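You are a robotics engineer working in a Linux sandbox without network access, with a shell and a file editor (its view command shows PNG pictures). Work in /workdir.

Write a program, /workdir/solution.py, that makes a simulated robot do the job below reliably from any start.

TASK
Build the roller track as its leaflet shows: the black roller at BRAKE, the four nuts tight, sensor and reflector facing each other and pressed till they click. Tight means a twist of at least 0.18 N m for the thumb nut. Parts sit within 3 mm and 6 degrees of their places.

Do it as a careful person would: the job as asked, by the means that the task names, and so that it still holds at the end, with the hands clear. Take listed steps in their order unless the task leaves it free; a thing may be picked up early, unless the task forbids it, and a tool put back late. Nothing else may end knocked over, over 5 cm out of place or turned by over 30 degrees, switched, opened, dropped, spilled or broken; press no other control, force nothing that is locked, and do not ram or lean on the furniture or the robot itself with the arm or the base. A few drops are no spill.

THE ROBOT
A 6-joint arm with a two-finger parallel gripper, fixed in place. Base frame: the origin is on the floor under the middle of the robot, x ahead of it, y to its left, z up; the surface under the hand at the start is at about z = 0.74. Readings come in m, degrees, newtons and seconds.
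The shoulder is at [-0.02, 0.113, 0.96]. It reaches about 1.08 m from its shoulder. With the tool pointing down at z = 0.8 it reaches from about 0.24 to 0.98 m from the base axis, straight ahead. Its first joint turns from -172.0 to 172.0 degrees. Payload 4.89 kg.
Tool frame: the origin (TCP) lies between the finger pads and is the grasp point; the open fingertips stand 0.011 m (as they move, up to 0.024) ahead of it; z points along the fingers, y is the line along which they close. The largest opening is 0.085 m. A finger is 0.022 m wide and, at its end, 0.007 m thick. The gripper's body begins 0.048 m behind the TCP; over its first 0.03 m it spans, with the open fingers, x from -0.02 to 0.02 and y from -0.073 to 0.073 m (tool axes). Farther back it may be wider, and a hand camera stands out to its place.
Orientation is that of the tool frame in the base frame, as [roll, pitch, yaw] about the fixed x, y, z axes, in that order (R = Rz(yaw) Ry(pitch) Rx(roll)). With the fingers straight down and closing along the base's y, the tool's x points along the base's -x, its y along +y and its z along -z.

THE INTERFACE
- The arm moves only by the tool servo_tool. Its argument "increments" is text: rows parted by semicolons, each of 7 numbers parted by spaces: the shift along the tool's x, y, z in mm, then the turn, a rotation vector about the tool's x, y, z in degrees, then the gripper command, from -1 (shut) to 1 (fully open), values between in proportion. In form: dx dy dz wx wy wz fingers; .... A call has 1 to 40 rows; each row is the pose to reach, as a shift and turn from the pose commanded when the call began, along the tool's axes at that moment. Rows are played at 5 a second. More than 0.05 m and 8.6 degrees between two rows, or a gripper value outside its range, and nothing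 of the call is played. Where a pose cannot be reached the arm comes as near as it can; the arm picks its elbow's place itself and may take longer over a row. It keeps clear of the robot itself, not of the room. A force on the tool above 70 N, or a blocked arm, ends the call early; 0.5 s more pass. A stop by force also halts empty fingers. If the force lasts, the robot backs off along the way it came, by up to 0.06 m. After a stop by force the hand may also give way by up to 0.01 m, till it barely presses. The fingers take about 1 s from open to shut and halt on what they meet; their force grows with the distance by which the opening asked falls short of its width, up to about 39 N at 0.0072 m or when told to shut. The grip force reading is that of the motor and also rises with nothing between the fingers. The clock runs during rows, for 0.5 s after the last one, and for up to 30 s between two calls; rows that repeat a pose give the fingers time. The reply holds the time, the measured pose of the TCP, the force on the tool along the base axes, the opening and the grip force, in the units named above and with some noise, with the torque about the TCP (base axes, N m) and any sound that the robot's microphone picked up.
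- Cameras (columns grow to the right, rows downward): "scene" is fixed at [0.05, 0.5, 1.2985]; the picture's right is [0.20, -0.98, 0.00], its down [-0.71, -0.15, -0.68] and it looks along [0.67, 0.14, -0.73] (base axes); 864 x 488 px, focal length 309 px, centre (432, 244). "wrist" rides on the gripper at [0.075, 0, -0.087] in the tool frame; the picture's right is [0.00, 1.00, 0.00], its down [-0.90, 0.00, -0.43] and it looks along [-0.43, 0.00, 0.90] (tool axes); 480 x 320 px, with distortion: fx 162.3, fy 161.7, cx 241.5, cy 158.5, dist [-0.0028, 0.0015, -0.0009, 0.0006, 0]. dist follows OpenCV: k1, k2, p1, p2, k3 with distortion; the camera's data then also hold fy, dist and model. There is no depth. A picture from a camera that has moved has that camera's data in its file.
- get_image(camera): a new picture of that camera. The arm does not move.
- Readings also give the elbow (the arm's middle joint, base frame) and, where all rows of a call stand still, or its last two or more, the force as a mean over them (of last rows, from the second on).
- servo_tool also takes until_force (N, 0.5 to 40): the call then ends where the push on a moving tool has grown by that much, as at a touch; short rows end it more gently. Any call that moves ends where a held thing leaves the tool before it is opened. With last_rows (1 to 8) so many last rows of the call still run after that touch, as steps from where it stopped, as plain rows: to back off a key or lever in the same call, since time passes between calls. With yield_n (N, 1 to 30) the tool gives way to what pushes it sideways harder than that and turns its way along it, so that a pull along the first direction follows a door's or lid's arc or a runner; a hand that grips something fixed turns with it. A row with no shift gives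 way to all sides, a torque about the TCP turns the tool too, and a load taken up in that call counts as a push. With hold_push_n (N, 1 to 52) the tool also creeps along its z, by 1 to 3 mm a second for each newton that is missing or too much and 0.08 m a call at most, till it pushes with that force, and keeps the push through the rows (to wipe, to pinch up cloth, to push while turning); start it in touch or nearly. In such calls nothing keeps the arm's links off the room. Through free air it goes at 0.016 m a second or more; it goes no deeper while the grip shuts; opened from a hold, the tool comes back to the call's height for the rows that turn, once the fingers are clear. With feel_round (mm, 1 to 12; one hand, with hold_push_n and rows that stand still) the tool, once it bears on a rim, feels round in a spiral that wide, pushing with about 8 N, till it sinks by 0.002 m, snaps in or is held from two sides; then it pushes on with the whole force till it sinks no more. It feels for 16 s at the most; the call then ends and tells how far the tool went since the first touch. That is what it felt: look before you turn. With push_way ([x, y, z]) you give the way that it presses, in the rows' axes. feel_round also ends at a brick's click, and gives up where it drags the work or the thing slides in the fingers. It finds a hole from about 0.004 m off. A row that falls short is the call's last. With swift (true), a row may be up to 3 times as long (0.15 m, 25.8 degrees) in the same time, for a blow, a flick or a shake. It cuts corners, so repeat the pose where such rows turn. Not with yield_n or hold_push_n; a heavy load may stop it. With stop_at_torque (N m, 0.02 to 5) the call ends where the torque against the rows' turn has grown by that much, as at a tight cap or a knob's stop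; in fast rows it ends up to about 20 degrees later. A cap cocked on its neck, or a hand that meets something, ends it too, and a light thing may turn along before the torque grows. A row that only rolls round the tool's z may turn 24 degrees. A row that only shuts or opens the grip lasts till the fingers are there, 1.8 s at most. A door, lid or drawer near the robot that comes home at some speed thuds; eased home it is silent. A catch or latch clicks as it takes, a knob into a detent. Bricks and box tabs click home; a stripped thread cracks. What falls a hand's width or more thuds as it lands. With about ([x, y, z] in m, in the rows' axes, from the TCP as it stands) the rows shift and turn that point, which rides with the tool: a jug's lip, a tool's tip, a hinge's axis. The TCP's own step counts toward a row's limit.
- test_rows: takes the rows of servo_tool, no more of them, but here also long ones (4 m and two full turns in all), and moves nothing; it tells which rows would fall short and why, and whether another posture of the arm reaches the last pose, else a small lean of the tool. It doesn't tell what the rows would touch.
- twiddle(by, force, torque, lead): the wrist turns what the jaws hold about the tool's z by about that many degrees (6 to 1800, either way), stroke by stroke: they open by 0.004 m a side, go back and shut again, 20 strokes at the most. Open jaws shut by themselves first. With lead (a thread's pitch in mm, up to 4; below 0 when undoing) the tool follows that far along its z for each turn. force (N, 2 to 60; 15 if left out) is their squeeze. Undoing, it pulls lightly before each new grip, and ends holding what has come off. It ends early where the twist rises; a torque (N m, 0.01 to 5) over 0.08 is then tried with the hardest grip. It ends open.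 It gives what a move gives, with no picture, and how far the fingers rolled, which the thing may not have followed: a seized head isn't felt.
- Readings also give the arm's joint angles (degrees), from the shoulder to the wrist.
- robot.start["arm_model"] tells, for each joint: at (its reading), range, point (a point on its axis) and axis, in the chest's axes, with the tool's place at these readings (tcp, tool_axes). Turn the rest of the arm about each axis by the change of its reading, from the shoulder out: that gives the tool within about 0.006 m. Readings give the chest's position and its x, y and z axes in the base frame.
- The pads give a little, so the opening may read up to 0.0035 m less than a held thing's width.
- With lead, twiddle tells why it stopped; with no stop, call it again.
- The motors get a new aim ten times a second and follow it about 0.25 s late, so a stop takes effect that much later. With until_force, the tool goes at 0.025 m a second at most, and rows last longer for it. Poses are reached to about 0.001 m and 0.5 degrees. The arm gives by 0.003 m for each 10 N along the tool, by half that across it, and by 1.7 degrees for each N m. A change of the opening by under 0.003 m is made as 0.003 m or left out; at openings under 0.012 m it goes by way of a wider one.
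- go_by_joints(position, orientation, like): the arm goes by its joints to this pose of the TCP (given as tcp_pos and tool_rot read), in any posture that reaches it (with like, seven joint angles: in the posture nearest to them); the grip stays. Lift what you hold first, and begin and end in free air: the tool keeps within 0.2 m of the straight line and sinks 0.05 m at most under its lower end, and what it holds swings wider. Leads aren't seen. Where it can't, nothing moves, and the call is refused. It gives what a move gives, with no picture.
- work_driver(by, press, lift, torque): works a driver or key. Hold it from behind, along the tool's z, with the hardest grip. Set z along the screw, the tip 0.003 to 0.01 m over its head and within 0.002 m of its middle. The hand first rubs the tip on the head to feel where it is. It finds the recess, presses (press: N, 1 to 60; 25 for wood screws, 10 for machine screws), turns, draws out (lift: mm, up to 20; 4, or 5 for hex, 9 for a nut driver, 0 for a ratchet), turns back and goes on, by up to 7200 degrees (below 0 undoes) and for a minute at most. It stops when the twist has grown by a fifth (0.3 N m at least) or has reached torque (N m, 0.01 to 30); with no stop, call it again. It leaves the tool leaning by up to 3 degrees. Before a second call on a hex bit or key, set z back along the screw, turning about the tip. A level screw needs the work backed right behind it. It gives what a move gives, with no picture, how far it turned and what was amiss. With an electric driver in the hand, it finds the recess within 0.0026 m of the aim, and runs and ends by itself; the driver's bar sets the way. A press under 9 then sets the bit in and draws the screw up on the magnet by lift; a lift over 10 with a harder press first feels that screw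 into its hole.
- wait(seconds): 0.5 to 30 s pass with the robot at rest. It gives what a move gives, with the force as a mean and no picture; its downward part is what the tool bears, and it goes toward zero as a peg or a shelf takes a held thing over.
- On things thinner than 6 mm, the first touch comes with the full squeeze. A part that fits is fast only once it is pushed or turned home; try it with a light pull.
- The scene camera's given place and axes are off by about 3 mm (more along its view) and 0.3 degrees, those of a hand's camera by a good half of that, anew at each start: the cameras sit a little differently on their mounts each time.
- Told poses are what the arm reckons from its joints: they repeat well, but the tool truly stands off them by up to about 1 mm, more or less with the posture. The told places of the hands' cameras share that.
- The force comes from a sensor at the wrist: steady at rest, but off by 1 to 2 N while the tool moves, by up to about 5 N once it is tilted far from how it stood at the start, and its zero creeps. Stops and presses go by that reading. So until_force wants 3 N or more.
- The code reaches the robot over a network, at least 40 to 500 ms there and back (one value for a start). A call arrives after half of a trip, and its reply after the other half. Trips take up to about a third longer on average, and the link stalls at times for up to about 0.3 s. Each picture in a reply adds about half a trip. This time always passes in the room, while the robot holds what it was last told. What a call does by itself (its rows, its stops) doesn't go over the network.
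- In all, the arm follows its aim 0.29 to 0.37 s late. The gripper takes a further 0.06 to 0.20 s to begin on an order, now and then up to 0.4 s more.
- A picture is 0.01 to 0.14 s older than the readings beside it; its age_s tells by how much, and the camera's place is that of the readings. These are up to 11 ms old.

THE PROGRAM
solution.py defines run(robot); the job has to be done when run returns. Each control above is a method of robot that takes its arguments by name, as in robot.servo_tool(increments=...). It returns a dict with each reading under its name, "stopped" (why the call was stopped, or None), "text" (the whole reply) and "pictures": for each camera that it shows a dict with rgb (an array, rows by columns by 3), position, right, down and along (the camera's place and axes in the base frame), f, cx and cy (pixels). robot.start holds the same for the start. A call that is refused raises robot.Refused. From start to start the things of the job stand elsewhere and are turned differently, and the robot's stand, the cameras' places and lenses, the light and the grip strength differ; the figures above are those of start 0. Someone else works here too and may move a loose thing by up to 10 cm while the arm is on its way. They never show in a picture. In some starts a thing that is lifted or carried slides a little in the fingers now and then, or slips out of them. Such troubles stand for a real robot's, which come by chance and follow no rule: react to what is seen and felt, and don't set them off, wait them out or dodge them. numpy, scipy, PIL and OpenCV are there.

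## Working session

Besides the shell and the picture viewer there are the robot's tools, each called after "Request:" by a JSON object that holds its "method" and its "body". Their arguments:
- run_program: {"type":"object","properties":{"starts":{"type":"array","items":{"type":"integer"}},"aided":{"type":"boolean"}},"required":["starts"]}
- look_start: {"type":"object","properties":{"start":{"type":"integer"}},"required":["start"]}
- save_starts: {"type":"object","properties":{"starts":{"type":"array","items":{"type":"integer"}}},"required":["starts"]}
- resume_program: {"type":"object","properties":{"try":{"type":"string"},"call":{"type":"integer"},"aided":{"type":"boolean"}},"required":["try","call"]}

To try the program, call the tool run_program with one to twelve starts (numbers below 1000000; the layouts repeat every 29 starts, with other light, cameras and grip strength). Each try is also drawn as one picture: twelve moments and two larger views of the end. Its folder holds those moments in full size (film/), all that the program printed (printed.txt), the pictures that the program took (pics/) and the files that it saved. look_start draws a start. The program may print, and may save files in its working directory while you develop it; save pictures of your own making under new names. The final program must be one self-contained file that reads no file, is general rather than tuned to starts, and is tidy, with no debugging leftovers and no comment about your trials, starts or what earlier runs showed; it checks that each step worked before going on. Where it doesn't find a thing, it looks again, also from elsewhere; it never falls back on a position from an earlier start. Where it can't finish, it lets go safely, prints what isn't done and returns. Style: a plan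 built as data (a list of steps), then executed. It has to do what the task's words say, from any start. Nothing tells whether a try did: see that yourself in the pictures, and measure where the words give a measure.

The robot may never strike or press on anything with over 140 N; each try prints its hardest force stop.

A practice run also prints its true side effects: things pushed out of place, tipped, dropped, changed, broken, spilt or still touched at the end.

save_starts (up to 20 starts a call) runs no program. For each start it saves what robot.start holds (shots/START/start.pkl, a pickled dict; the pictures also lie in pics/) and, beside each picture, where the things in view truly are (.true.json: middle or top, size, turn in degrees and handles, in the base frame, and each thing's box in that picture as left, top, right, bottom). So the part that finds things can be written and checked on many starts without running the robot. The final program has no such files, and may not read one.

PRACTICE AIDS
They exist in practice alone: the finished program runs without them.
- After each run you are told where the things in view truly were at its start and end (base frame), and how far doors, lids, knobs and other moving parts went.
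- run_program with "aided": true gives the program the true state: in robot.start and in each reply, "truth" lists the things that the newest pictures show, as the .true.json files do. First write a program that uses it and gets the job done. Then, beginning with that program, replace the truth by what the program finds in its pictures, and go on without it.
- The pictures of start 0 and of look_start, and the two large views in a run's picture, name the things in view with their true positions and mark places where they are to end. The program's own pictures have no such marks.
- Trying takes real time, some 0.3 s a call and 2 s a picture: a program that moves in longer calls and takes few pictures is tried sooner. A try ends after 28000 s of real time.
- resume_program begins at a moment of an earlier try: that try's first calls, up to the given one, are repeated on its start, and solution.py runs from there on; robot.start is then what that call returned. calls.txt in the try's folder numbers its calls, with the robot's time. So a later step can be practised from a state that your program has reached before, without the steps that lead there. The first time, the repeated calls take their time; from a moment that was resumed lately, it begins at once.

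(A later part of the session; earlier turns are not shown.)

```bash
cd /workdir; cat src/c_see.py
```

```text
# ---------------------------------------------------------------------------------------------
# Seeing
# ---------------------------------------------------------------------------------------------

MOUNT_SPREAD = (0.35, 0.35, 0.7, 0.035, 0.035, 0.035)
TABLE_COLOUR = np.array([170, 154, 125], np.float32)
GAMMA = 1.7     # blur makes bright things look larger, unless pixels are raised to this power
BLOOM = 0.4     # by how many pixels a burnt-out white still spreads


def table_colour(rgb):
    """Of the pale colours that fill much of the picture, the table top's is the most yellowish."""
    warm, yellowish = -np.diff(np.log(rgb + 8)).transpose(2, 0, 1)
    pale = (rgb[..., 0] > 70) & (warm > -0.08) & (warm < 0.32)
    counts, bins = np.histogram(yellowish[pale], 20, (0.02, 0.42))
    tan = pale & (np.abs(yellowish - bins[:-1][counts >= 0.15 * counts.max()][-1] + 0.02) < 0.08)
    return np.median(rgb[tan], 0) if tan.mean() > 0.02 else TABLE_COLOUR


def colour_masks(rgb):
    """Sorts the pixels by colour, with the table top as the measure of cast and brightness."""
    even = rgb * (TABLE_COLOUR / table_colour(rgb)).astype(np.float32)
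    hue, saturation, value = cv2.split(cv2.cvtColor(even, cv2.COLOR_RGB2HSV))
    bare = (hue > 24) & (hue < 56) & (saturation > 0.16) & (saturation < 0.42) & (value > 55)
    around = [cv2.blur(cv2.blur(v, (41, 41)), (41, 41)) for v in (value * bare, bare.astype(np.float32))]
    light = value / ((around[0] + 0.5) / (around[1] + 0.5 / TABLE_COLOUR[0]))
    vivid = value * saturation > 25
    neutral = (saturation < 0.15) | ((hue > 150) & (hue < 280) & (saturation < 0.36))
    return {"table": bare,
            "blue": vivid & (hue > 200) & (hue < 240) & (saturation > 0.42),
            "red": vivid & ((hue > 340) | (hue < 13)) & (saturation > 0.3),
            "orange": vivid & (hue >= 13) & (hue < 31) & (saturation > 0.42),
            "yellow": vivid & (hue > 33) & (hue < 60) & (saturation > np.interp(light, (0.5, 0.9, 1), (0.66, 0.46, 0.34))),
            "white": (saturation < 0.17) & ((light > 1.08) | (rgb.min(2) > 240)),
            "dark": ~vivid & (light < np.where(neutral, 0.8, np.interp(saturation, (0.15, 0.3), (0.75, 0.42)))),
            "grey": neutral,
            "glare": rgb[..., 0] > 248}


class View:
    """A picture with its camera. told is the camera's pose as the robot gives it."""

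    def __init__(self, picture, mount=Pose()):
        axes = np.array([picture["right"], picture["down"], picture["along"]]).T
        self.told = Pose(1000 * np.array(picture["position"]), Rotation.from_matrix(axes).as_matrix())
        self.eye = self.told * mount
        self.focal = np.array([picture["f"], picture.get("fy", picture["f"])], float)
        self.centre = np.array([picture["cx"], picture["cy"]], float)
        self.dist = np.array(picture.get("dist", np.zeros(5)), float)
        self.rgb = cv2.GaussianBlur(picture["rgb"].astype(np.float32), (0, 0), 0.6)
        self.light = cv2.GaussianBlur((picture["rgb"].astype(np.float32) / 255) ** GAMMA, (0, 0), 0.6)
        self.colours = colour_masks(self.rgb)
        self.free = np.zeros(self.rgb.shape[:2], bool)
        self.free[3:-3, 3:-3] = True

    def project(self, points):
        q = (points - self.eye.p) @ self.eye.R
        x, y = (np.clip(q[..., i] / np.maximum(q[..., 2], 1e-3), -4, 4) for i in (0, 1))
        r = x * x + y * y
        k1, k2, p1, p2, k3 = self.dist
        m = 1 + r * (k1 + r * (k2 + r * k3))
        bent = [x * m + 2 * p1 * x * y + p2 * (r + 2 * x * x), y * m + p1 * (r + 2 * y * y) + 2 * p2 * x * y]
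        return np.stack(bent, -1) * self.focal + self.centre

    def ground(self, pixels, height):
        """Where the rays through these pixels come down to this height."""
        flat = (np.asarray(pixels, float) - self.centre) / self.focal
        rays = np.c_[flat, np.ones(len(flat))] @ self.eye.R.T
        return self.eye.p + rays * ((height - self.eye.p[2]) / np.minimum(rays[:, 2:], -1e-3))

    def at(self, mask, points):
        """The mask's values where the points appear; nought outside the picture."""
        pixels = np.rint(self.project(points)).astype(int)
        inside = np.all((pixels >= 0) & (pixels < mask.shape[::-1]), -1)
        pixels[~inside] = 0
        return mask[pixels[..., 1], pixels[..., 0]] * inside

    def cover(self, hulls, grow=0):
        """The pixels covered by the convex hulls of these sets of points."""
        mask = np.zeros(self.free.shape, np.uint8)
        for points in hulls:
            if np.any((points - self.eye.p) @ self.eye.R[:, 2] > 5):
                cv2.fillConvexPoly(mask, cv2.convexHull(np.rint(16 * self.project(points)).astype(np.int32)), 1, shift=4)
        return (cv2.dilate(mask, np.ones((2 * grow + 1,) * 2)) if grow else mask) > 0

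    def outline(self, shape, pose, grow=0):
        return self.cover([pose(corners) for corners in shape.corners], grow)

    def mask_hand(self, tool, opening, grow):
        """Leaves the gripper out of the picture's free part."""
        self.free &= ~self.cover([tool(corners) for corners in hand_shape(round(opening)).corners[:5]], grow)


def match_edges(view, shape, pose, reach, others):
    """For the model's visible edge points: the image's normals, how far along them the nearest
    edge lies, and how clear it is."""
    eye = pose.inv(view.eye.p)
    points, along = shape.edges(eye)
    keep = view.at(view.free, pose(points))
    points, along = points[keep], along[keep]
    keep = ~shape.hides(eye, points)
    points, along = pose(points[keep]), along[keep] @ pose.R.T
    for other, place in others:
        keep = ~other.hides(place.inv(view.eye.p), place.inv(points), 1.5)
        points, along = points[keep], along[keep]
    pixels = view.project(points)
    tangents = unit(view.project(points + 0.5 * along) - pixels)
    normals = tangents[:, ::-1] * [1, -1]
    pairs = cKDTree(pixels).query_pairs(2.6, output_type="ndarray")
    gaps = pixels[pairs[:, 0]] - pixels[pairs[:, 1]]
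    crowded = pairs[np.abs(np.einsum("nkc,nc->nk", normals[pairs], gaps)).max(1) > 0.9]
    keep = ~np.isin(np.arange(len(points)), crowded)
    if not keep.any():
        return None
    points, pixels, tangents, normals = points[keep], pixels[keep], tangents[keep], normals[keep]
    steps = np.arange(-reach - 1, reach + 1.1, 0.5)
    lines = pixels[:, None] + steps[:, None] * normals[:, None]
    profile = 0
    for k in (-1, 0, 1):
        spots = (lines + k * tangents[:, None]).astype(np.float32)
        profile = profile + cv2.remap(view.light, spots, None, cv2.INTER_CUBIC, borderMode=cv2.BORDER_REPLICATE) / 3
    burnt = profile.min(2) > 0.96
    profile *= 255 / GAMMA / (profile.mean(1, keepdims=True) + 0.004) ** (1 - 1 / GAMMA)
    slope = np.linalg.norm(profile[:, 2:] - profile[:, :-2], axis=2)
    before, here, after, steps = slope[:, :-2], slope[:, 1:-1], slope[:, 2:], steps[2:-2]
    merit = ((here >= before) & (here > after)) * np.sqrt(here) * np.exp(-(steps / reach) ** 2)
    best = np.arange(len(points)), merit.argmax(1)
    bend = np.minimum(before[best] - 2 * here[best] + after[best], -1e-6)
    offsets = steps[best[1]] + np.clip(0.25 * (before[best] - after[best]) / bend, -0.5, 0.5)
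    sides = [burnt[best[0], np.clip(best[1] + 2 + k, 0, burnt.shape[1] - 1)].astype(float) for k in (-4, 4)]
    offsets += BLOOM * (sides[1] - sides[0])
    return points, normals, offsets, np.clip((here[best] - 3) / 14, 0, 1) * (merit[best] > 0)


def fit(views, shape, pose, spread, about=None, reaches=(4, 3, 2, 2, 1.5), others=(), attached=(), mount=None,
        directions=1.6):
    """Moves the pose, about the given axes and as freely as spread allows, till the model's edges
    lie on those seen. Attached things move with it; others only hide. With mount, the camera's
    error of mounting is fitted as well. Returns the pose, the share of the edges that agree, and
    the mount. Rare directions count more, and full agreement takes edges in so many directions."""
    about = about or Pose(pose.p)
    spread = np.r_[spread, np.zeros(6) if mount is None else MOUNT_SPREAD]
    stiffness, total, agreement = 1 / np.maximum(spread, 1e-5) ** 2, np.zeros(12), 0.0
    for reach in reaches:
        normal, pull, shares = np.diag(stiffness), -stiffness * total, []
        group = [(shape, pose)] + [(thing.kind.shape, pose * thing.pose) for thing in attached]
        hiding = group + [(thing.kind.shape, thing.pose) for thing in others]
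        for view in views:
            found = [match_edges(view, *member, reach, [h for h in hiding if h is not member]) for member in group]
            if not any(found):
                continue
            points, normals, offsets, clear = map(np.concatenate, zip(*filter(None, found)))
            q = view.eye.inv(points)
            lateral = normals * view.focal / q[:, 2:]
            g = np.c_[lateral, -np.sum(lateral * q[:, :2], 1) / q[:, 2]]
            world = g @ view.eye.R.T
            jacobian = np.c_[world @ about.R, np.radians(np.cross(points - about.p, world)) @ about.R,
                             -g, -np.radians(np.cross(q, g))]
            weights = clear / (1 + (offsets / max(0.45, 0.35 * reach)) ** 2)
            normal += jacobian.T @ (jacobian * weights[:, None])
            pull += jacobian.T @ (weights * offsets)
            rarity = np.sum(normals @ np.linalg.inv(normals.T @ normals + 3 * np.eye(2)) * normals, 1)
            shares.append(rarity @ ((np.abs(offsets) < 0.7) & (clear > 0.1)) / max(rarity.sum(), directions))
        if not shares:
            return pose, 0.0, mount
        step = np.linalg.solve(normal, pull)
        total += step
        pose, about, agreement = pose.moved(step[:6], about), about + about.R @ step[:3], np.mean(shares)
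        if mount is not None:
            mount = mount * Pose.of(step[6:])
            for view in views:
                view.eye = view.told * mount
    return pose, agreement, mount


def best_fit(view, kind, guesses, spread, enough, others=(), **how):
    """Fits from one guess after the other, till one agrees well enough in edges and colour.
    The later the guess, the better it has to be."""
    best, bar = None, -1
    for i, guess in enumerate(guesses):
        pose, agreement, _ = fit([view], kind.shape, guess, spread, others=others, **how)
        if kind.colour:
            agreement *= min(1, 0.4 + colour_share(view, kind, pose, others))
        if agreement - 0.003 * i > bar:
            best, bar = (pose, agreement), agreement - 0.003 * i + 0.04
        if best[1] > enough:
            break
    return best


def visible(view, usable, kind, pose):
    """The share of a part's edges that lies in usable pixels."""
    return view.at(usable, pose(kind.shape.edges(pose.inv(view.eye.p))[0])).mean()


def bareness(view, spot):
    """The share of a hand-sized patch round the spot that shows bare table."""
    patch = np.array([(x, y, 0) for x, y in product(range(-45, 46, 9), repeat=2)])
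    return view.at(view.colours["table"] & view.free, spot + patch).mean()


def colour_share(view, kind, pose, others=()):
    """How much of the visible outline of the part's body has the part's colour."""
    inside = view.cover([pose(kind.shape.corners[0])]) & view.free & ~view.cover(map(pose, kind.patches))
    for other in others:
        inside &= ~view.outline(other.kind.shape, other.pose)
    if kind.colour in ("yellow", "orange", "red"):      # glare gives these the table's colour
        inside &= view.colours[kind.colour] | ~view.colours["glare"]
    return (inside & view.colours[kind.colour]).sum() / max(inside.sum(), 15)


def hole_shows(view, rail):
    """Whether a rail's top has a dark spot where its nearer hole should be."""
    x = 115 * np.sign(rail.inv(view.eye.p)[0])
    shades = view.at(view.rgb[..., 2], rail([(x + shift, 0, 8) for shift in range(-14, 15)]))
    return shades[8:-8].min() <= 0.65 * np.median(shades)


def evidence(view, kind, pose):
    """How well arrow, socket, window and seam show where this pose puts them, in pixels."""
    def pixels(points, normals):
        eye = pose.inv(view.eye.p)
        facing = np.maximum(np.sum(unit(eye - points) * normals, 1) - 0.25, 0)
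        shown = view.at(view.free, pose(points)) & ~kind.shape.hides(eye, points)
        return shown * facing * view.focal.prod() / np.sum((eye - points) ** 2, 1)

    red = np.array([view.at(view.rgb[..., 0], pose(SEAM[:, :3] + z * Z)) for z in (-3, -0.6, 0.6, 3)]) + 5
    total = pixels(SEAM[:, :3], SEAM[:, 3:]) @ np.clip(12 * (1 - red[1:3].min(0) / red[::3].min(0)), -1, 1)
    for points, normal, tints in kind.faces:
        weights = pixels(points, normal)
        if weights.any():
            shifts = np.array(list(product((-1, 0, 1), repeat=3)))
            seen = view.at(view.light[..., 0] - view.light[..., 2], pose(points + shifts[shifts @ normal == 0, None]))
            seen = seen / max(np.percentile(seen[:, weights > 0], 80), 0.012)
            total -= (16 if normal[2] else 3) * np.min(np.minimum((seen - tints) ** 2, 0.6) @ weights)
    return total


def attitudes(views, thing, middle):
    """The two likeliest ways in which a part could lie at this spot of the table."""
    kind, found = thing.kind, []
    spread = (9, 9, 1, 2, 2, 9) if kind.faces else (9, 9, 0.03, 0, 0, 9)    # a block tips if it lies on its window
    yaw = heading(thing.pose.R[:, 0 if abs(thing.pose.R[2, 0]) < 0.5 else 1])
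    for rest, swing in product(kind.rests, range(0, 360, 30)):
        pose = Pose(middle, turn(Z, yaw + swing)) * rest
        pose, agreement, _ = fit(views, kind.shape, pose, spread, reaches=(5, 3, 2, 2, 1.5))
        score = 60 * agreement + sum(evidence(view, kind, pose) for view in views) if kind.faces else 200 * agreement
        found.append(Thing(kind, pose, score - 20 * (rest.R[2, 2] < -0.5)))
    best, *others = sorted(found, key=lambda other: -other.score)
    same = [best.pose * symmetry for symmetry in kind.symmetries]
    return best, next(other for other in others if all(np.trace(pose.R.T @ other.pose.R) < 2.4 for pose in same))


def perch(views, roller, others):
    """Where a roller lies, at whatever height and slope, and how well the pictures agree on it."""
    sight, found = roller.pose.p - views[0].eye.p, []
    for rise, slope, shift in product((0, -6, 6, 12, 20, 30), (0, -10, 10, -22, 22), (0, -6, 6)):
        guess = roller.pose * Pose(shift * Y, turn(X, slope)) + sight * rise / sight[2]
        pose, agreement, _ = fit(views, roller.kind.shape, guess, (5, 5, 5, 5, 0, 5), guess, others=others)
        found.append((pose, agreement * np.mean([colour_share(view, roller.kind, pose, others) for view in views])))
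        if found[-1][1] > 0.8:
            break
    return max(found, key=lambda candidate: candidate[1])


def match_blob(view, kind, rest, blob, usable):
    """The pose, lying as rest does, whose outline best covers a blob, and how well it does."""
    rows, columns = np.nonzero(blob)
    spots = view.ground(np.c_[columns, rows], rest.p[2])
    middle = np.r_[spots[:, :2].mean(0), 0]
    pad = 10 + int(0.3 * max(np.ptp(rows), np.ptp(columns)))
    top, left = max(rows.min() - pad, 0), max(columns.min() - pad, 0)
    window = np.s_[top:rows.max() + pad, left:columns.max() + pad]
    seen, counted = blob[window], usable[window]

    def placed(v):
        return Pose(middle + [v[0], v[1], 0], turn(Z, v[2])) * rest

    def misfit(v):
        mask, pose = np.zeros(seen.shape, np.uint8), placed(v)
        window_shows = kind.faces and pose.inv(view.eye.p)[1] > 0
        for corners, shade in zip(kind.shape.corners, (1, 0) if window_shows else (1,)):
            pixels = view.project(pose(corners)) - (left, top)
            cv2.fillConvexPoly(mask, cv2.convexHull(np.rint(16 * pixels).astype(np.int32)), shade, shift=4)
        mask = (mask > 0) & counted
        return -(mask & seen).sum() / (mask | seen).sum()

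    longest = heading(np.linalg.svd(spots[:, :2] - middle[:2], full_matrices=False)[2][0])
    start = min(([0, 0, longest + a] for a in range(0, 360 if kind.faces else 180, 15)), key=misfit)
    simplex = start + np.vstack([np.zeros(3), np.diag([5, 5, 5])])
    best = minimize(misfit, start, method="Nelder-Mead", options={"initial_simplex": simplex, "maxfev": 60})
    return placed(best.x), -best.fun


def detect(view, kind, table, hidden):
    """The parts of this kind that lie on the table, outside the hidden pixels."""
    usable = view.free & ~hidden
    mask = (view.colours[kind.colour] & usable).astype(np.uint8)
    if kind.colour == "dark":
        mask = cv2.morphologyEx(mask, cv2.MORPH_OPEN, np.ones((3, 3)))
    mask = cv2.morphologyEx(mask, cv2.MORPH_CLOSE, np.ones((3, 3)))
    blobs, labels, stats, middles = cv2.connectedComponentsWithStats(mask)
    size = np.sort(np.ptp(kind.shape.corners[0], axis=0))
    things = []
    for i in range(1, blobs):
        sight = view.ground(middles[i:i + 1], table + 15)[0] - view.eye.p
        area = stats[i, 4] * (sight @ view.eye.R[:, 2]) ** 3 / np.linalg.norm(sight) / view.focal.prod()
        if stats[i, 4] < 20 or angle(sight, -Z) > 62 or not 0.35 * size[0] * size[1] < area < 2.2 * size[1] * size[2]:
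            continue
        blob = labels == i
        near, far = (cv2.dilate(blob.astype(np.uint8), np.ones((k, k))) > 0 for k in (7, 17))
        if view.colours["table"][far & ~near & usable].sum() < 0.2 * (far & ~near & usable).sum():
            continue
        best = None
        for rest in kind.rests:
            pose, overlap = match_blob(view, kind, rest + table * Z, blob, usable)
            if overlap < 0.4:
                continue
            guesses = [pose + shift * unit(sight * (1, 1, 0)) for shift in (0, -4, -8, 4)]
            pose, agreement = best_fit(view, kind, guesses, ON_TABLE, 0.85)
            whole = max(visible(view, usable, kind, pose), 0.1)
            thing = Thing(kind, pose, (overlap + 2 * agreement) / 3 * whole ** 0.5, np.linalg.norm(sight) / whole)
            thing.dbg = (round(overlap, 2), round(agreement, 2), round(whole, 2))  #D
            if best is None or thing.score > best.score:
                best = thing
        if best is not None and best.score > (0.72 if kind.colour == "dark" else 0.55):
            things.append(best)
    return things


def frame_guess(view, table):
    """Where grey bars round two windows of bare table show, or None. The ends aren't told apart."""
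    cell = 5
    middle = view.ground([view.centre], table)[0]
    grid = np.stack(np.meshgrid(*[np.arange(-950, 950, cell)] * 2, [0]), -1)[:, :, 0] + middle + 35 * Z
    plan = (view.at(view.colours["grey"] & view.free, grid).astype(np.float32)
            - view.at(view.colours["table"] & view.free, grid))
    u, v = np.meshgrid(*[np.arange(-230, 231, cell)] * 2)
    best, found = 0.8, None
    for yaw in range(0, 180, 3):
        x, y = np.abs(np.tensordot(turn(Z, -yaw)[:2, :2], [u, v], 1))
        bars = (x < 180) & (y < 68) & ((y > 52) | (x < 11) | (x > 155))
        bare = ((x > 25) & (x < 135) & (y < 35)) | ((x < 180) & (y > 85) & (y < 110))
        scores = cv2.matchTemplate(plan, (bars / bars.sum() - bare / bare.sum()).astype(np.float32), cv2.TM_CCORR)
        row, column = np.unravel_index(scores.argmax(), scores.shape)
        if scores.max() > best:
            best, found = scores.max(), Pose(grid[row + len(u) // 2, column + len(u) // 2] - 35 * Z, turn(Z, yaw))
    frame_guess.best = best  #D
    return found
```

Request:
{"method": "run_program", "body": {"starts": [204,205,206,207,208,209,210,211,212,213]}}

```text
start 204: the program ran to its end; ended at 1763 s after 559 calls; force stops 0; side effects: none; picture: runs/044_start204/film.png
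truly, at the start (base frame, m): track frame middle [0.576, 0.683, 0.784], turned -47.0 degrees; black brake roller middle [0.268, 0.886, 0.761], turned -7.0 degrees; blue roller middle [0.149, 0.9, 0.761], turned -7.0 degrees; blue roller middle [0.209, 0.893, 0.761], turned -7.0 degrees; blue roller middle [0.328, 0.879, 0.761], turned -7.0 degrees; blue roller middle [0.813, 0.538, 0.761], turned -42.0 degrees; blue roller middle [0.857, 0.498, 0.761], turned -42.0 degrees; blue roller middle [0.902, 0.458, 0.761], turned -42.0 degrees; guide rail middle [0.4, 0.513, 0.748], turned -44.0 degrees; guide rail middle [0.464, 0.542, 0.748], turned 128.0 degrees; end stop middle [0.524, 0.356, 0.758], turned -66.0 degrees; thumb nut middle [0.28, 0.705, 0.747], turned -65.0 degrees; thumb nut middle [0.644, 0.349, 0.747], turned -66.0 degrees; thumb nut middle [0.244, 0.646, 0.747], turned 127.0 degrees; thumb nut middle [0.77, 0.354, 0.747], turned 84.0 degrees; light sensor middle [0.694, 0.396, 0.751], turned 25.0 degrees
truly, at the end (base frame, m): track frame middle [0.55, 0.649, 0.784], turned -47.0 degrees; black brake roller middle [0.451, 0.755, 0.787], turned -47.0 degrees; blue roller middle [0.639, 0.553, 0.787], turned -47.0 degrees; blue roller middle [0.609, 0.589, 0.787], turned -47.0 degrees; blue roller middle [0.578, 0.622, 0.787], turned -47.0 degrees; blue roller middle [0.513, 0.689, 0.787], turned -47.0 degrees; blue roller middle [0.546, 0.655, 0.787], turned -47.0 degrees; blue roller middle [0.482, 0.722, 0.787], turned -47.0 degrees; guide rail middle [0.501, 0.614, 0.808], turned 133.0 degrees; guide rail middle [0.588, 0.696, 0.808], turned 133.0 degrees; end stop middle [0.665, 0.527, 0.802], turned -47.0 degrees; thumb nut middle [0.422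, 0.698, 0.823], turned -84.0 degrees; thumb nut middle [0.58, 0.53, 0.823], turned -77.0 degrees; thumb nut middle [0.51, 0.78, 0.823], turned 104.0 degrees; thumb nut middle [0.667, 0.612, 0.823], turned 94.0 degrees; light sensor middle [0.531, 0.547, 0.822], turned -47.0 degrees
put on guide rail 2: the fingers missed the guide rail
The roller track is built.

start 205: the program ran to its end; ended at 1619 s after 472 calls; force stops 0; side effects: none; picture: runs/044_start205/film.png
truly, at the start (base frame, m): track frame middle [0.658, 0.539, 0.784], turned 135.0 degrees; black brake roller middle [0.42, 0.749, 0.761], turned -38.0 degrees; blue roller middle [0.325, 0.823, 0.761], turned -38.0 degrees; blue roller middle [0.372, 0.786, 0.761], turned -38.0 degrees; blue roller middle [0.467, 0.712, 0.761], turned -38.0 degrees; blue roller middle [0.838, 0.332, 0.761], turned -35.0 degrees; blue roller middle [0.887, 0.298, 0.761], turned -35.0 degrees; blue roller middle [0.936, 0.263, 0.761], turned -35.0 degrees; guide rail middle [0.484, 0.366, 0.748], turned -43.0 degrees; guide rail middle [0.52, 0.462, 0.748], turned -47.0 degrees; end stop middle [0.744, 0.252, 0.758], turned 103.0 degrees; thumb nut middle [0.271, 0.514, 0.747], turned -89.0 degrees; thumb nut middle [0.697, 0.135, 0.747], turned 27.0 degrees; thumb nut middle [0.333, 0.564, 0.747], turned -11.0 degrees; thumb nut middle [0.925, 0.15, 0.747], turned 8.0 degrees; light sensor middle [0.654, 0.283, 0.751], turned -104.0 degrees
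truly, at the end (base frame, m): track frame middle [0.658, 0.539, 0.784], turned 135.0 degrees; black brake roller middle [0.761, 0.435, 0.787], turned -45.0 degrees; blue roller middle [0.567, 0.632, 0.787], turned -45.0 degrees; blue roller middle [0.632, 0.566, 0.787], turned -45.0 degrees; blue roller middle [0.664, 0.535, 0.787], turned -45.0 degrees; blue roller middle [0.697, 0.501, 0.787], turned -45.0 degrees; blue roller middle [0.729, 0.468, 0.787], turned -45.0 degrees; blue roller middle [0.6, 0.599, 0.787], turned -45.0 degrees; guide rail middle [0.706, 0.575, 0.808], turned -45.0 degrees; guide rail middle [0.621, 0.492, 0.808], turned -45.0 degrees; end stop middle [0.54, 0.659, 0.802], turned 135.0 degrees; thumb nut middle [0.625, 0.657, 0.823], turned -132.0 degrees; thumb nut middle [0.702, 0.41, 0.823], turned 44.0 degrees; thumb nut middle [0.787, 0.494, 0.823], turned -49.0 degrees; thumb nut middle [0.54, 0.573, 0.823], turned 36.0 degrees; light sensor middle [0.675, 0.642, 0.822], turned 135.0 degrees
The roller track is built.

start 206: the program ran to its end; ended at 1699 s after 471 calls; force stops 0; side effects: none; picture: runs/044_start206/film.png
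truly, at the start (base frame, m): track frame middle [0.604, 0.459, 0.784], turned 129.0 degrees; black brake roller middle [0.385, 0.729, 0.761], turned -40.0 degrees; blue roller middle [0.293, 0.806, 0.761], turned -40.0 degrees; blue roller middle [0.339, 0.767, 0.761], turned -40.0 degrees; blue roller middle [0.431, 0.691, 0.761], turned -40.0 degrees; blue roller middle [0.8, 0.312, 0.761], turned -49.0 degrees; blue roller middle [0.839, 0.266, 0.761], turned -49.0 degrees; blue roller middle [0.878, 0.221, 0.761], turned -49.0 degrees; guide rail middle [0.475, 0.322, 0.748], turned -44.0 degrees; guide rail middle [0.491, 0.357, 0.748], turned -46.0 degrees; end stop middle [0.985, 0.136, 0.758], turned 76.0 degrees; thumb nut middle [0.252, 0.534, 0.747], turned 144.0 degrees; thumb nut middle [0.717, 0.042, 0.747], turned 135.0 degrees; thumb nut middle [0.324, 0.54, 0.747], turned 142.0 degrees; thumb nut middle [0.679, 0.105, 0.747], turned -152.0 degrees; light sensor middle [0.643, 0.184, 0.751], turned 91.0 degrees
truly, at the end (base frame, m): track frame middle [0.604, 0.459, 0.784], turned 129.0 degrees; black brake roller middle [0.696, 0.346, 0.787], turned -51.0 degrees; blue roller middle [0.522, 0.561, 0.787], turned -51.0 degrees; blue roller middle [0.552, 0.525, 0.787], turned -51.0 degrees; blue roller middle [0.639, 0.417, 0.787], turned -51.0 degrees; blue roller middle [0.668, 0.382, 0.787], turned -51.0 degrees; blue roller middle [0.609, 0.454, 0.787], turned -51.0 degrees; blue roller middle [0.581, 0.489, 0.787], turned -51.0 degrees; guide rail middle [0.655, 0.491, 0.808], turned -51.0 degrees; guide rail middle [0.561, 0.415, 0.808], turned -51.0 degrees; end stop middle [0.498, 0.589, 0.802], turned 128.0 degrees; thumb nut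 middle [0.635, 0.326, 0.823], turned 87.0 degrees; thumb nut middle [0.583, 0.58, 0.823], turned 159.0 degrees; thumb nut middle [0.728, 0.401, 0.823], turned 97.0 degrees; thumb nut middle [0.49, 0.505, 0.823], turned -120.0 degrees; light sensor middle [0.631, 0.559, 0.822], turned 129.0 degrees
The roller track is built.

start 207: the program ran to its end; ended at 1886 s after 506 calls; force stops 0; side effects: none; picture: runs/044_start207/film.png
truly, at the start (base frame, m): track frame middle [0.704, 0.517, 0.784], turned -48.0 degrees; black brake roller middle [0.501, 0.754, 0.761], turned -32.0 degrees; blue roller middle [0.4, 0.819, 0.761], turned -32.0 degrees; blue roller middle [0.451, 0.787, 0.761], turned -32.0 degrees; blue roller middle [0.552, 0.722, 0.761], turned -32.0 degrees; blue roller middle [0.931, 0.384, 0.761], turned -48.0 degrees; blue roller middle [0.971, 0.34, 0.761], turned -48.0 degrees; blue roller middle [1.011, 0.295, 0.761], turned -48.0 degrees; guide rail middle [0.511, 0.388, 0.748], turned -43.0 degrees; guide rail middle [0.503, 0.479, 0.748], turned -45.0 degrees; end stop middle [0.808, 0.033, 0.758], turned 37.0 degrees; thumb nut middle [0.359, 0.524, 0.747], turned -66.0 degrees; thumb nut middle [0.859, 0.124, 0.747], turned -107.0 degrees; thumb nut middle [0.765, 0.16, 0.747], turned 3.0 degrees; light sensor middle [0.743, 0.266, 0.751], turned -175.0 degrees; reflector middle [0.828, 0.319, 0.75], turned -126.0 degrees
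truly, at the end (base frame, m): track frame middle [0.689, 0.507, 0.784], turned -48.0 degrees; black brake roller middle [0.592, 0.617, 0.787], turned -48.0 degrees; blue roller middle [0.777, 0.411, 0.787], turned -48.0 degrees; blue roller middle [0.746, 0.446, 0.787], turned -48.0 degrees; blue roller middle [0.715, 0.479, 0.787], turned -48.0 degrees; blue roller middle [0.653, 0.548, 0.787], turned -48.0 degrees; blue roller middle [0.684, 0.514, 0.787], turned -48.0 degrees; blue roller middle [0.622, 0.582, 0.787], turned -48.0 degrees; guide rail middle [0.639, 0.472, 0.808], turned -48.0 degrees; guide rail middle [0.727, 0.553, 0.808], turned -48.0 degrees; end stop middle [0.801, 0.383, 0.802], turned 132.0 degrees; thumb nut middle [0.651, 0.639, 0.823], turned -86.0 degrees; thumb nut middle [0.805, 0.468, 0.823], turned -109.0 degrees; thumb nut middle [0.716, 0.388, 0.823], turned 103.0 degrees; thumb nut middle [0.562, 0.558, 0.823], turned 11.0 degrees; light sensor middle [0.667, 0.406, 0.822], turned -48.0 degrees
The roller track is built.

start 208: the program ran to its end; ended at 1668 s after 527 calls; force stops 0; side effects: none; picture: runs/044_start208/film.png
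truly, at the start (base frame, m): track frame middle [0.569, 0.522, 0.784], turned -44.0 degrees; black brake roller middle [0.253, 0.738, 0.761], turned -53.0 degrees; blue roller middle [0.181, 0.834, 0.761], turned -53.0 degrees; blue roller middle [0.217, 0.786, 0.761], turned -53.0 degrees; blue roller middle [0.289, 0.69, 0.761], turned -53.0 degrees; blue roller middle [0.833, 0.413, 0.761], turned -67.0 degrees; blue roller middle [0.856, 0.357, 0.761], turned -67.0 degrees; blue roller middle [0.879, 0.302, 0.761], turned -67.0 degrees; guide rail middle [0.448, 0.327, 0.748], turned 135.0 degrees; guide rail middle [0.444, 0.428, 0.748], turned -43.0 degrees; end stop middle [0.675, 0.135, 0.758], turned -52.0 degrees; thumb nut middle [0.269, 0.553, 0.747], turned 18.0 degrees; thumb nut middle [0.857, 0.118, 0.747], turned 29.0 degrees; thumb nut middle [0.365, 0.672, 0.747], turned 130.0 degrees; thumb nut middle [0.752, 0.276, 0.747], turned -97.0 degrees; light sensor middle [0.588, 0.263, 0.751], turned 43.0 degrees
truly, at the end (base frame, m): track frame middle [0.569, 0.521, 0.784], turned -44.0 degrees; black brake roller middle [0.464, 0.622, 0.787], turned -44.0 degrees; blue roller middle [0.663, 0.431, 0.787], turned -44.0 degrees; blue roller middle [0.629, 0.463, 0.787], turned -44.0 degrees; blue roller middle [0.531, 0.559, 0.787], turned -44.0 degrees; blue roller middle [0.498, 0.591, 0.787], turned -44.0 degrees; blue roller middle [0.596, 0.494, 0.787], turned -44.0 degrees; blue roller middle [0.564, 0.527, 0.787], turned -44.0 degrees; guide rail middle [0.522, 0.484, 0.808], turned 136.0 degrees; guide rail middle [0.605, 0.57, 0.808], turned -44.0 degrees; end stop middle [0.69, 0.404, 0.802], turned -44.0 degrees; thumb nut middle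 [0.522, 0.65, 0.823], turned 12.0 degrees; thumb nut middle [0.687, 0.49, 0.823], turned 41.0 degrees; thumb nut middle [0.439, 0.564, 0.823], turned 135.0 degrees; thumb nut middle [0.604, 0.404, 0.823], turned -105.0 degrees; light sensor middle [0.554, 0.418, 0.822], turned -44.0 degrees
lay in the blue roller 4: stopped in row 6: the held thing left the tool; the co
put on the sensor: stopped in row 14: the held thing left the tool; the commande
The roller track is built.

start 209: the program ran to its end; ended at 1876 s after 634 calls; force stops 0; side effects: none; picture: runs/044_start209/film.png
truly, at the start (base frame, m): track frame middle [0.558, 0.537, 0.784], turned -39.0 degrees; black brake roller middle [0.364, 0.831, 0.761], turned -61.0 degrees; blue roller middle [0.307, 0.936, 0.761], turned -61.0 degrees; blue roller middle [0.335, 0.884, 0.761], turned -61.0 degrees; blue roller middle [0.393, 0.778, 0.761], turned -61.0 degrees; blue roller middle [0.778, 0.362, 0.761], turned -67.0 degrees; blue roller middle [0.801, 0.307, 0.761], turned -67.0 degrees; blue roller middle [0.824, 0.251, 0.761], turned -67.0 degrees; guide rail middle [0.432, 0.31, 0.748], turned -40.0 degrees; guide rail middle [0.419, 0.454, 0.748], turned -43.0 degrees; end stop middle [0.702, 0.123, 0.758], turned 134.0 degrees; thumb nut middle [0.247, 0.549, 0.747], turned 121.0 degrees; thumb nut middle [0.891, 0.149, 0.747], turned 135.0 degrees; thumb nut middle [0.306, 0.49, 0.747], turned 173.0 degrees; thumb nut middle [0.669, 0.173, 0.747], turned 11.0 degrees; light sensor middle [0.656, 0.298, 0.751], turned 72.0 degrees
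truly, at the end (base frame, m): track frame middle [0.557, 0.536, 0.784], turned -38.0 degrees; black brake roller middle [0.441, 0.626, 0.787], turned -38.0 degrees; blue roller middle [0.479, 0.598, 0.787], turned -38.0 degrees; blue roller middle [0.623, 0.484, 0.787], turned -38.0 degrees; blue roller middle [0.515, 0.569, 0.787], turned -38.0 degrees; blue roller middle [0.55, 0.541, 0.787], turned -38.0 degrees; blue roller middle [0.587, 0.513, 0.787], turned -38.0 degrees; blue roller middle [0.659, 0.456, 0.787], turned -38.0 degrees; guide rail middle [0.513, 0.494, 0.808], turned -39.0 degrees; guide rail middle [0.587, 0.589, 0.808], turned -38.0 degrees; end stop middle [0.702, 0.123, 0.758], turned 134.0 degrees; thumb nut middle [0.423, 0.565, 0.823], turned 88.0 degrees; thumb nut middle [0.497, 0.659, 0.823], turned 143.0 degrees; thumb nut middle [0.44, 0.605, 0.747], turned -73.0 degrees; thumb nut middle [0.604, 0.423, 0.823], turned 21.0 degrees; light sensor middle [0.656, 0.298, 0.751], turned 72.0 degrees
put on guide rail 1: the fingers met something at the guide rail
start thumb nut 1: the thumb nut isn't in its seat
start thumb nut 4: no thumb nut is to be seen
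start thumb nut 4: no thumb nut is to be seen
start thumb nut 4: no thumb nut is to be seen
start thumb nut 4: no thumb nut is to be seen
start thumb nut 4: no thumb nut is to be seen
start thumb nut 4: no thumb nut is to be seen
Not done: start thumb nut 4, tighten thumb nut 4, put on the end stop,

start 210: the program ran to its end; ended at 1732 s after 495 calls; force stops 0; side effects: none; picture: runs/044_start210/film.png
truly, at the start (base frame, m): track frame middle [0.536, 0.656, 0.784], turned -49.0 degrees; black brake roller middle [0.19, 0.805, 0.761], turned -67.0 degrees; blue roller middle [0.143, 0.915, 0.761], turned -67.0 degrees; blue roller middle [0.166, 0.86, 0.761], turned -67.0 degrees; blue roller middle [0.213, 0.749, 0.761], turned -67.0 degrees; blue roller middle [0.711, 0.456, 0.761], turned -43.0 degrees; blue roller middle [0.755, 0.415, 0.761], turned -43.0 degrees; blue roller middle [0.799, 0.373, 0.761], turned -43.0 degrees; guide rail middle [0.319, 0.523, 0.748], turned 137.0 degrees; guide rail middle [0.426, 0.525, 0.748], turned -44.0 degrees; end stop middle [0.737, 0.242, 0.758], turned -79.0 degrees; thumb nut middle [0.111, 0.665, 0.747], turned -148.0 degrees; thumb nut middle [0.604, 0.337, 0.747], turned -131.0 degrees; thumb nut middle [0.287, 0.693, 0.747], turned -118.0 degrees; thumb nut middle [0.634, 0.226, 0.747], turned 24.0 degrees; light sensor middle [0.556, 0.368, 0.751], turned 113.0 degrees
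truly, at the end (base frame, m): track frame middle [0.532, 0.651, 0.784], turned -49.0 degrees; black brake roller middle [0.436, 0.762, 0.787], turned -49.0 degrees; blue roller middle [0.618, 0.554, 0.787], turned -49.0 degrees; blue roller middle [0.588, 0.589, 0.787], turned -49.0 degrees; blue roller middle [0.528, 0.658, 0.787], turned -49.0 degrees; blue roller middle [0.468, 0.727, 0.787], turned -49.0 degrees; blue roller middle [0.498, 0.692, 0.787], turned -49.0 degrees; blue roller middle [0.558, 0.623, 0.787], turned -49.0 degrees; guide rail middle [0.481, 0.618, 0.808], turned 131.0 degrees; guide rail middle [0.572, 0.697, 0.808], turned -50.0 degrees; end stop middle [0.642, 0.524, 0.802], turned -49.0 degrees; thumb nut middle [0.557, 0.531, 0.823], turned 155.0 degrees; thumb nut middle [0.497, 0.783, 0.823], turned -116.0 degrees; thumb nut middle [0.406, 0.705, 0.823], turned -134.0 degrees; thumb nut middle [0.647, 0.609, 0.823], turned 38.0 degrees; light sensor middle [0.508, 0.55, 0.822], turned -50.0 degrees
start thumb nut 2: the fingers missed the thumb nut
The roller track is built.

start 211: the program ran to its end; ended at 1694 s after 508 calls; force stops 0; side effects: none; picture: runs/044_start211/film.png
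truly, at the start (base frame, m): track frame middle [0.676, 0.582, 0.784], turned -44.0 degrees; black brake roller middle [0.418, 0.773, 0.761], turned -37.0 degrees; blue roller middle [0.322, 0.845, 0.761], turned -37.0 degrees; blue roller middle [0.37, 0.809, 0.761], turned -37.0 degrees; blue roller middle [0.466, 0.738, 0.761], turned -37.0 degrees; blue roller middle [0.923, 0.459, 0.761], turned -31.0 degrees; blue roller middle [0.975, 0.428, 0.761], turned -31.0 degrees; blue roller middle [1.026, 0.397, 0.761], turned -31.0 degrees; guide rail middle [0.585, 0.346, 0.748], turned -56.0 degrees; guide rail middle [0.428, 0.413, 0.748], turned -45.0 degrees; end stop middle [0.763, 0.153, 0.758], turned 47.0 degrees; thumb nut middle [0.418, 0.498, 0.747], turned 5.0 degrees; thumb nut middle [0.849, 0.1, 0.747], turned -151.0 degrees; thumb nut middle [0.488, 0.577, 0.747], turned -35.0 degrees; thumb nut middle [0.881, 0.212, 0.747], turned -56.0 degrees; light sensor middle [0.765, 0.326, 0.751], turned -50.0 degrees
truly, at the end (base frame, m): track frame middle [0.648, 0.556, 0.784], turned -44.0 degrees; black brake roller middle [0.542, 0.657, 0.787], turned -44.0 degrees; blue roller middle [0.742, 0.467, 0.787], turned -44.0 degrees; blue roller middle [0.676, 0.53, 0.787], turned -44.0 degrees; blue roller middle [0.708, 0.498, 0.787], turned -44.0 degrees; blue roller middle [0.642, 0.561, 0.787], turned -44.0 degrees; blue roller middle [0.576, 0.625, 0.787], turned -44.0 degrees; blue roller middle [0.609, 0.594, 0.787], turned -44.0 degrees; guide rail middle [0.684, 0.604, 0.808], turned -44.0 degrees; guide rail middle [0.6, 0.519, 0.808], turned -44.0 degrees; end stop middle [0.769, 0.44, 0.802], turned 136.0 degrees; thumb nut middle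 [0.601, 0.684, 0.823], turned -10.0 degrees; thumb nut middle [0.767, 0.525, 0.823], turned -146.0 degrees; thumb nut middle [0.518, 0.598, 0.823], turned -70.0 degrees; thumb nut middle [0.684, 0.439, 0.823], turned -54.0 degrees; light sensor middle [0.634, 0.453, 0.822], turned -44.0 degrees
The roller track is built.

start 212: the program ran to its end; ended at 1646 s after 491 calls; force stops 0; side effects: none; picture: runs/044_start212/film.png
truly, at the start (base frame, m): track frame middle [0.549, 0.559, 0.784], turned -46.0 degrees; black brake roller middle [0.283, 0.753, 0.761], turned -62.0 degrees; blue roller middle [0.226, 0.859, 0.761], turned -62.0 degrees; blue roller middle [0.254, 0.806, 0.761], turned -62.0 degrees; blue roller middle [0.311, 0.701, 0.761], turned -62.0 degrees; blue roller middle [0.741, 0.358, 0.761], turned -44.0 degrees; blue roller middle [0.784, 0.317, 0.761], turned -44.0 degrees; blue roller middle [0.827, 0.275, 0.761], turned -44.0 degrees; guide rail middle [0.408, 0.324, 0.748], turned 134.0 degrees; guide rail middle [0.512, 0.334, 0.748], turned 134.0 degrees; end stop middle [0.58, 0.198, 0.758], turned 34.0 degrees; thumb nut middle [0.243, 0.513, 0.747], turned -110.0 degrees; thumb nut middle [0.682, 0.144, 0.747], turned -111.0 degrees; thumb nut middle [0.377, 0.527, 0.747], turned 61.0 degrees; thumb nut middle [0.781, 0.15, 0.747], turned 171.0 degrees; light sensor middle [0.623, 0.304, 0.751], turned 55.0 degrees
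truly, at the end (base frame, m): track frame middle [0.548, 0.559, 0.784], turned -46.0 degrees; black brake roller middle [0.448, 0.665, 0.787], turned -47.0 degrees; blue roller middle [0.575, 0.532, 0.787], turned -46.0 degrees; blue roller middle [0.607, 0.499, 0.787], turned -46.0 degrees; blue roller middle [0.512, 0.598, 0.787], turned -46.0 degrees; blue roller middle [0.48, 0.632, 0.787], turned -46.0 degrees; blue roller middle [0.543, 0.565, 0.787], turned -46.0 degrees; blue roller middle [0.639, 0.465, 0.787], turned -46.0 degrees; guide rail middle [0.499, 0.524, 0.808], turned 133.0 degrees; guide rail middle [0.586, 0.606, 0.808], turned 133.0 degrees; end stop middle [0.663, 0.437, 0.802], turned 133.0 degrees; thumb nut middle [0.507, 0.69, 0.823], turned -136.0 degrees; thumb nut middle [0.578, 0.44, 0.823], turned -105.0 degrees; thumb nut middle [0.42, 0.607, 0.823], turned 50.0 degrees; thumb nut middle [0.665, 0.523, 0.823], turned -175.0 degrees; light sensor middle [0.529, 0.457, 0.822], turned -46.0 degrees
The roller track is built.

start 213: the program ran to its end; ended at 1625 s after 469 calls; force stops 0; side effects: none; picture: runs/044_start213/film.png
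truly, at the start (base frame, m): track frame middle [0.674, 0.529, 0.784], turned -46.0 degrees; black brake roller middle [0.463, 0.793, 0.761], turned -44.0 degrees; blue roller middle [0.377, 0.877, 0.761], turned -44.0 degrees; blue roller middle [0.42, 0.835, 0.761], turned -44.0 degrees; blue roller middle [0.506, 0.751, 0.761], turned -44.0 degrees; blue roller middle [0.891, 0.391, 0.761], turned -38.0 degrees; blue roller middle [0.938, 0.354, 0.761], turned -38.0 degrees; blue roller middle [0.986, 0.318, 0.761], turned -38.0 degrees; guide rail middle [0.486, 0.417, 0.748], turned -52.0 degrees; guide rail middle [0.608, 0.408, 0.748], turned -46.0 degrees; end stop middle [0.725, 0.185, 0.758], turned -38.0 degrees; thumb nut middle [0.325, 0.546, 0.747], turned 84.0 degrees; thumb nut middle [0.794, 0.106, 0.747], turned -94.0 degrees; thumb nut middle [0.385, 0.646, 0.747], turned -170.0 degrees; thumb nut middle [0.846, 0.149, 0.747], turned -30.0 degrees; light sensor middle [0.854, 0.26, 0.751], turned 131.0 degrees
truly, at the end (base frame, m): track frame middle [0.67, 0.525, 0.784], turned -46.0 degrees; black brake roller middle [0.568, 0.63, 0.787], turned -46.0 degrees; blue roller middle [0.759, 0.43, 0.787], turned -46.0 degrees; blue roller middle [0.728, 0.464, 0.787], turned -46.0 degrees; blue roller middle [0.665, 0.531, 0.787], turned -46.0 degrees; blue roller middle [0.633, 0.564, 0.787], turned -46.0 degrees; blue roller middle [0.696, 0.497, 0.787], turned 134.0 degrees; blue roller middle [0.6, 0.596, 0.787], turned -46.0 degrees; guide rail middle [0.62, 0.489, 0.808], turned -46.0 degrees; guide rail middle [0.707, 0.573, 0.808], turned -46.0 degrees; end stop middle [0.786, 0.403, 0.802], turned -46.0 degrees; thumb nut middle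 [0.701, 0.406, 0.823], turned 42.0 degrees; thumb nut middle [0.787, 0.49, 0.823], turned -85.0 degrees; thumb nut middle [0.541, 0.572, 0.823], turned 158.0 degrees; thumb nut middle [0.627, 0.655, 0.823], turned -12.0 degrees; light sensor middle [0.652, 0.423, 0.822], turned -46.0 degrees
The roller track is built.
```

```bash
cd /workdir; awk '/== start thumb nut 1/{f=1} f{print; n++} n>75{exit}' runs/044_start209/log.txt | cut -c1-230
```

```text
== start thumb nut 1
 mount thumb nut
 study
   #200 t442 servo  37 p [-231.55 -161.41 81.92] F [-0.4 -0.   1.6] w 70.0 
        err [0.15 -0.42 -0.01 0.16 0.20 -0.13]
   #201 picture
  observe 0.2s 7 new: thumb nut[-254 -183    8]0.99(0.96, 1.0, 1.0) gone:
 study
   #202 t450 servo  31 p [-184.61 -216.73 82.52] F [-0.4  1.  -0.2] w 70.0 
        err [-0.56 0.19 -0.41 0.15 0.30 0.14]
   #203 picture
  observe 0.1s 7 new: gone:
   #204 t458 servo  32 p [-153.25 -168.17 81.62] F [0.6 0.4 1.4] w 70.0 
        err [-0.45 -0.04 0.50 -0.18 0.10 -0.24]
   #205 picture
  observe 0.1s 7 new: gone:
  attitudes [(167, [0, 0, 1]), (115, [1, 0, 0])]
 route 0.9s thumb nut [-171. -192.    8.] [(0, 20, 0.0), (0, 24, 0.0)]
 take
   #206 t466 servo  30 p [-168.58 -192.49 96.32] F [-0.2  0.3  0.4] w 36.0 
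        err [0.05 -0.12 0.52 -0.00 0.00 -0.03]
   #207 picture
  observe 0.1s 7 new: gone:
   #208 t468 servo  4 p [-168.69 -192.19 72.42] F [-0.9  0.6  0.1] w 36.0 
        err [-0.14 -0.04 -0.58 -0.00 -0.10 -0.03]
   #209 t471 servo {'until_force': 6} 10 p [-168.57 -191.85 38.82] F [-0.2  0.6  0.4] w 36.0 
        err [-0.50 -0.01 0.02 -0.10 -0.10 -0.03]
   #210 t474 servo {'until_force': 6} 7 p [-169.08 -192.50 26.72] F [-0.6  0.6  0.9] w 36.0 
        err [0.29 0.21 0.12 -0.10 -0.10 -0.03]
   #211 t475 servo  1 p [-169.08 -192.50 26.82] F [-0.8  0.8  0.6] w 25.6 
   #212 t477 servo  8 p [-168.50 -192.43 76.42] F [-0.2  0.6  0.2] w 25.6 
        err [0.01 -0.30 0.42 0.40 0.40 -0.04]
   #213 picture
  held 0.81 0.92 [-1.10 -0.12 0.11 0.00 0.00 -0.00]
 insert thumb nut
   #214 t480 servo  9 p [-124.23 -60.59 131.22] F [-0.2  0.7  0.4] w 25.6 
        err [0.03 0.65 -0.28 -0.40 -0.10 -0.36]
   #215 picture
  held 0.36 0.54 [10.11 -0.14 0.01 0.00 -0.00 -0.00]
  frame 0.87 [557.98 536.77 -38.26]
   #216 t482 servo  2 p [-118.04 -51.02 130.92] F [-0.3  0.1  0.3] w 25.6 
        err [-0.14 0.06 -0.07 0.10 -0.10 0.14]
   #217 picture
  held 0.3 0.59 [9.11 0.00 -0.04 0.00 0.00 0.00]
  frame 0.88 [557.95 536.59 -38.26]
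   #218 t484 servo  4 p [-118.15 -52.78 124.32] F [-0.4  0.3  0.4] w 25.6 
        err [0.43 -0.59 -0.53 0.10 -0.10 0.14]
   #219 t486 servo  3 p [-118.30 -51.62 120.32] F [-0.2  0.4  0.5] w 25.6 
        err [-0.49 0.11 -0.03 0.10 -0.10 0.14]
   #220 t487 servo  2 p [-118.60 -52.37 117.02] F [-0.4  0.3 -0.2] w 25.6 
        err [0.30 0.00 0.77 0.10 0.40 -0.36]
   #221 t490 servo {'until_force': 6} 9 p [-118.39 -51.83 108.72] F [-0.7 -0.2  4.6] w 25.6 
        err [-0.27 0.10 -2.43 -0.30 0.10 0.04]
   #222 t511 twidd {'by': 420, 'force': 15, 'torque': 0.27, 'lead': 1} 1 p [-124.30 -55.47 105.72] F [-0.1  0.9  0.8] w 5.6 fingers rolled: 130.0|strokes: 2|stopped: the grip shut on nothing
   #223 t513 servo  1 p [-124.30 -55.47 105.72] F [0.1 0.8 0.6] w 12.0 
   #224 t516 servo  9 p [-124.05 -55.14 176.02] F [-0.7  0.3  0.3] w 12.0 
        err [-0.10 0.39 -0.30 0.00 0.00 0.00]
 check thumb nut
   #225 picture
  frame 0.78 [558.31 536.37 -38.16]
  shows 0.34 0.38 [0.08 0.33 -0.55 -0.08 -0.03 -0.00]
   #226 t518 servo  4 p [-123.53 -74.91 191.52] F [0.3 0.6 0.4] w 84.8 
        err [-0.31 -0.11 0.26 0.00 -0.20 0.20]
   #227 picture
  frame 0.86 [558.28 536.30 -38.27]
  shows 0.59 0.36 [-1.15 0.03 0.56 -0.08 -0.09 0.00]
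   #228 t522 servo  14 p [-109.47 -68.67 191.22] F [-0.7  0.4  0.1] w 84.8 
        err [0.83 0.13 0.56 -0.20 0.10 -0.00]
   #229 picture
  frame 0.7 [557.79 536.61 -38.15]
  shows 0.19 0.27 [-1.71 -1.24 0.79 0.10 0.06 -0.00]
!! TROUBLE the thumb nut isn't in its seat
 recover
   #230 t524 servo  1 p [-109.05 -68.37 191.22] F [-0.9  0.6  0.3] w 84.8 
   #231 t525 servo  1 p [-109.05 -68.37 191.22] F [-0.7  0.5  0.2] w 84.8 
   #232 t528 servo  9 p [-109.00 -67.95 261.72] F [ 0.1 -0.   0.4] w 84.8 
```

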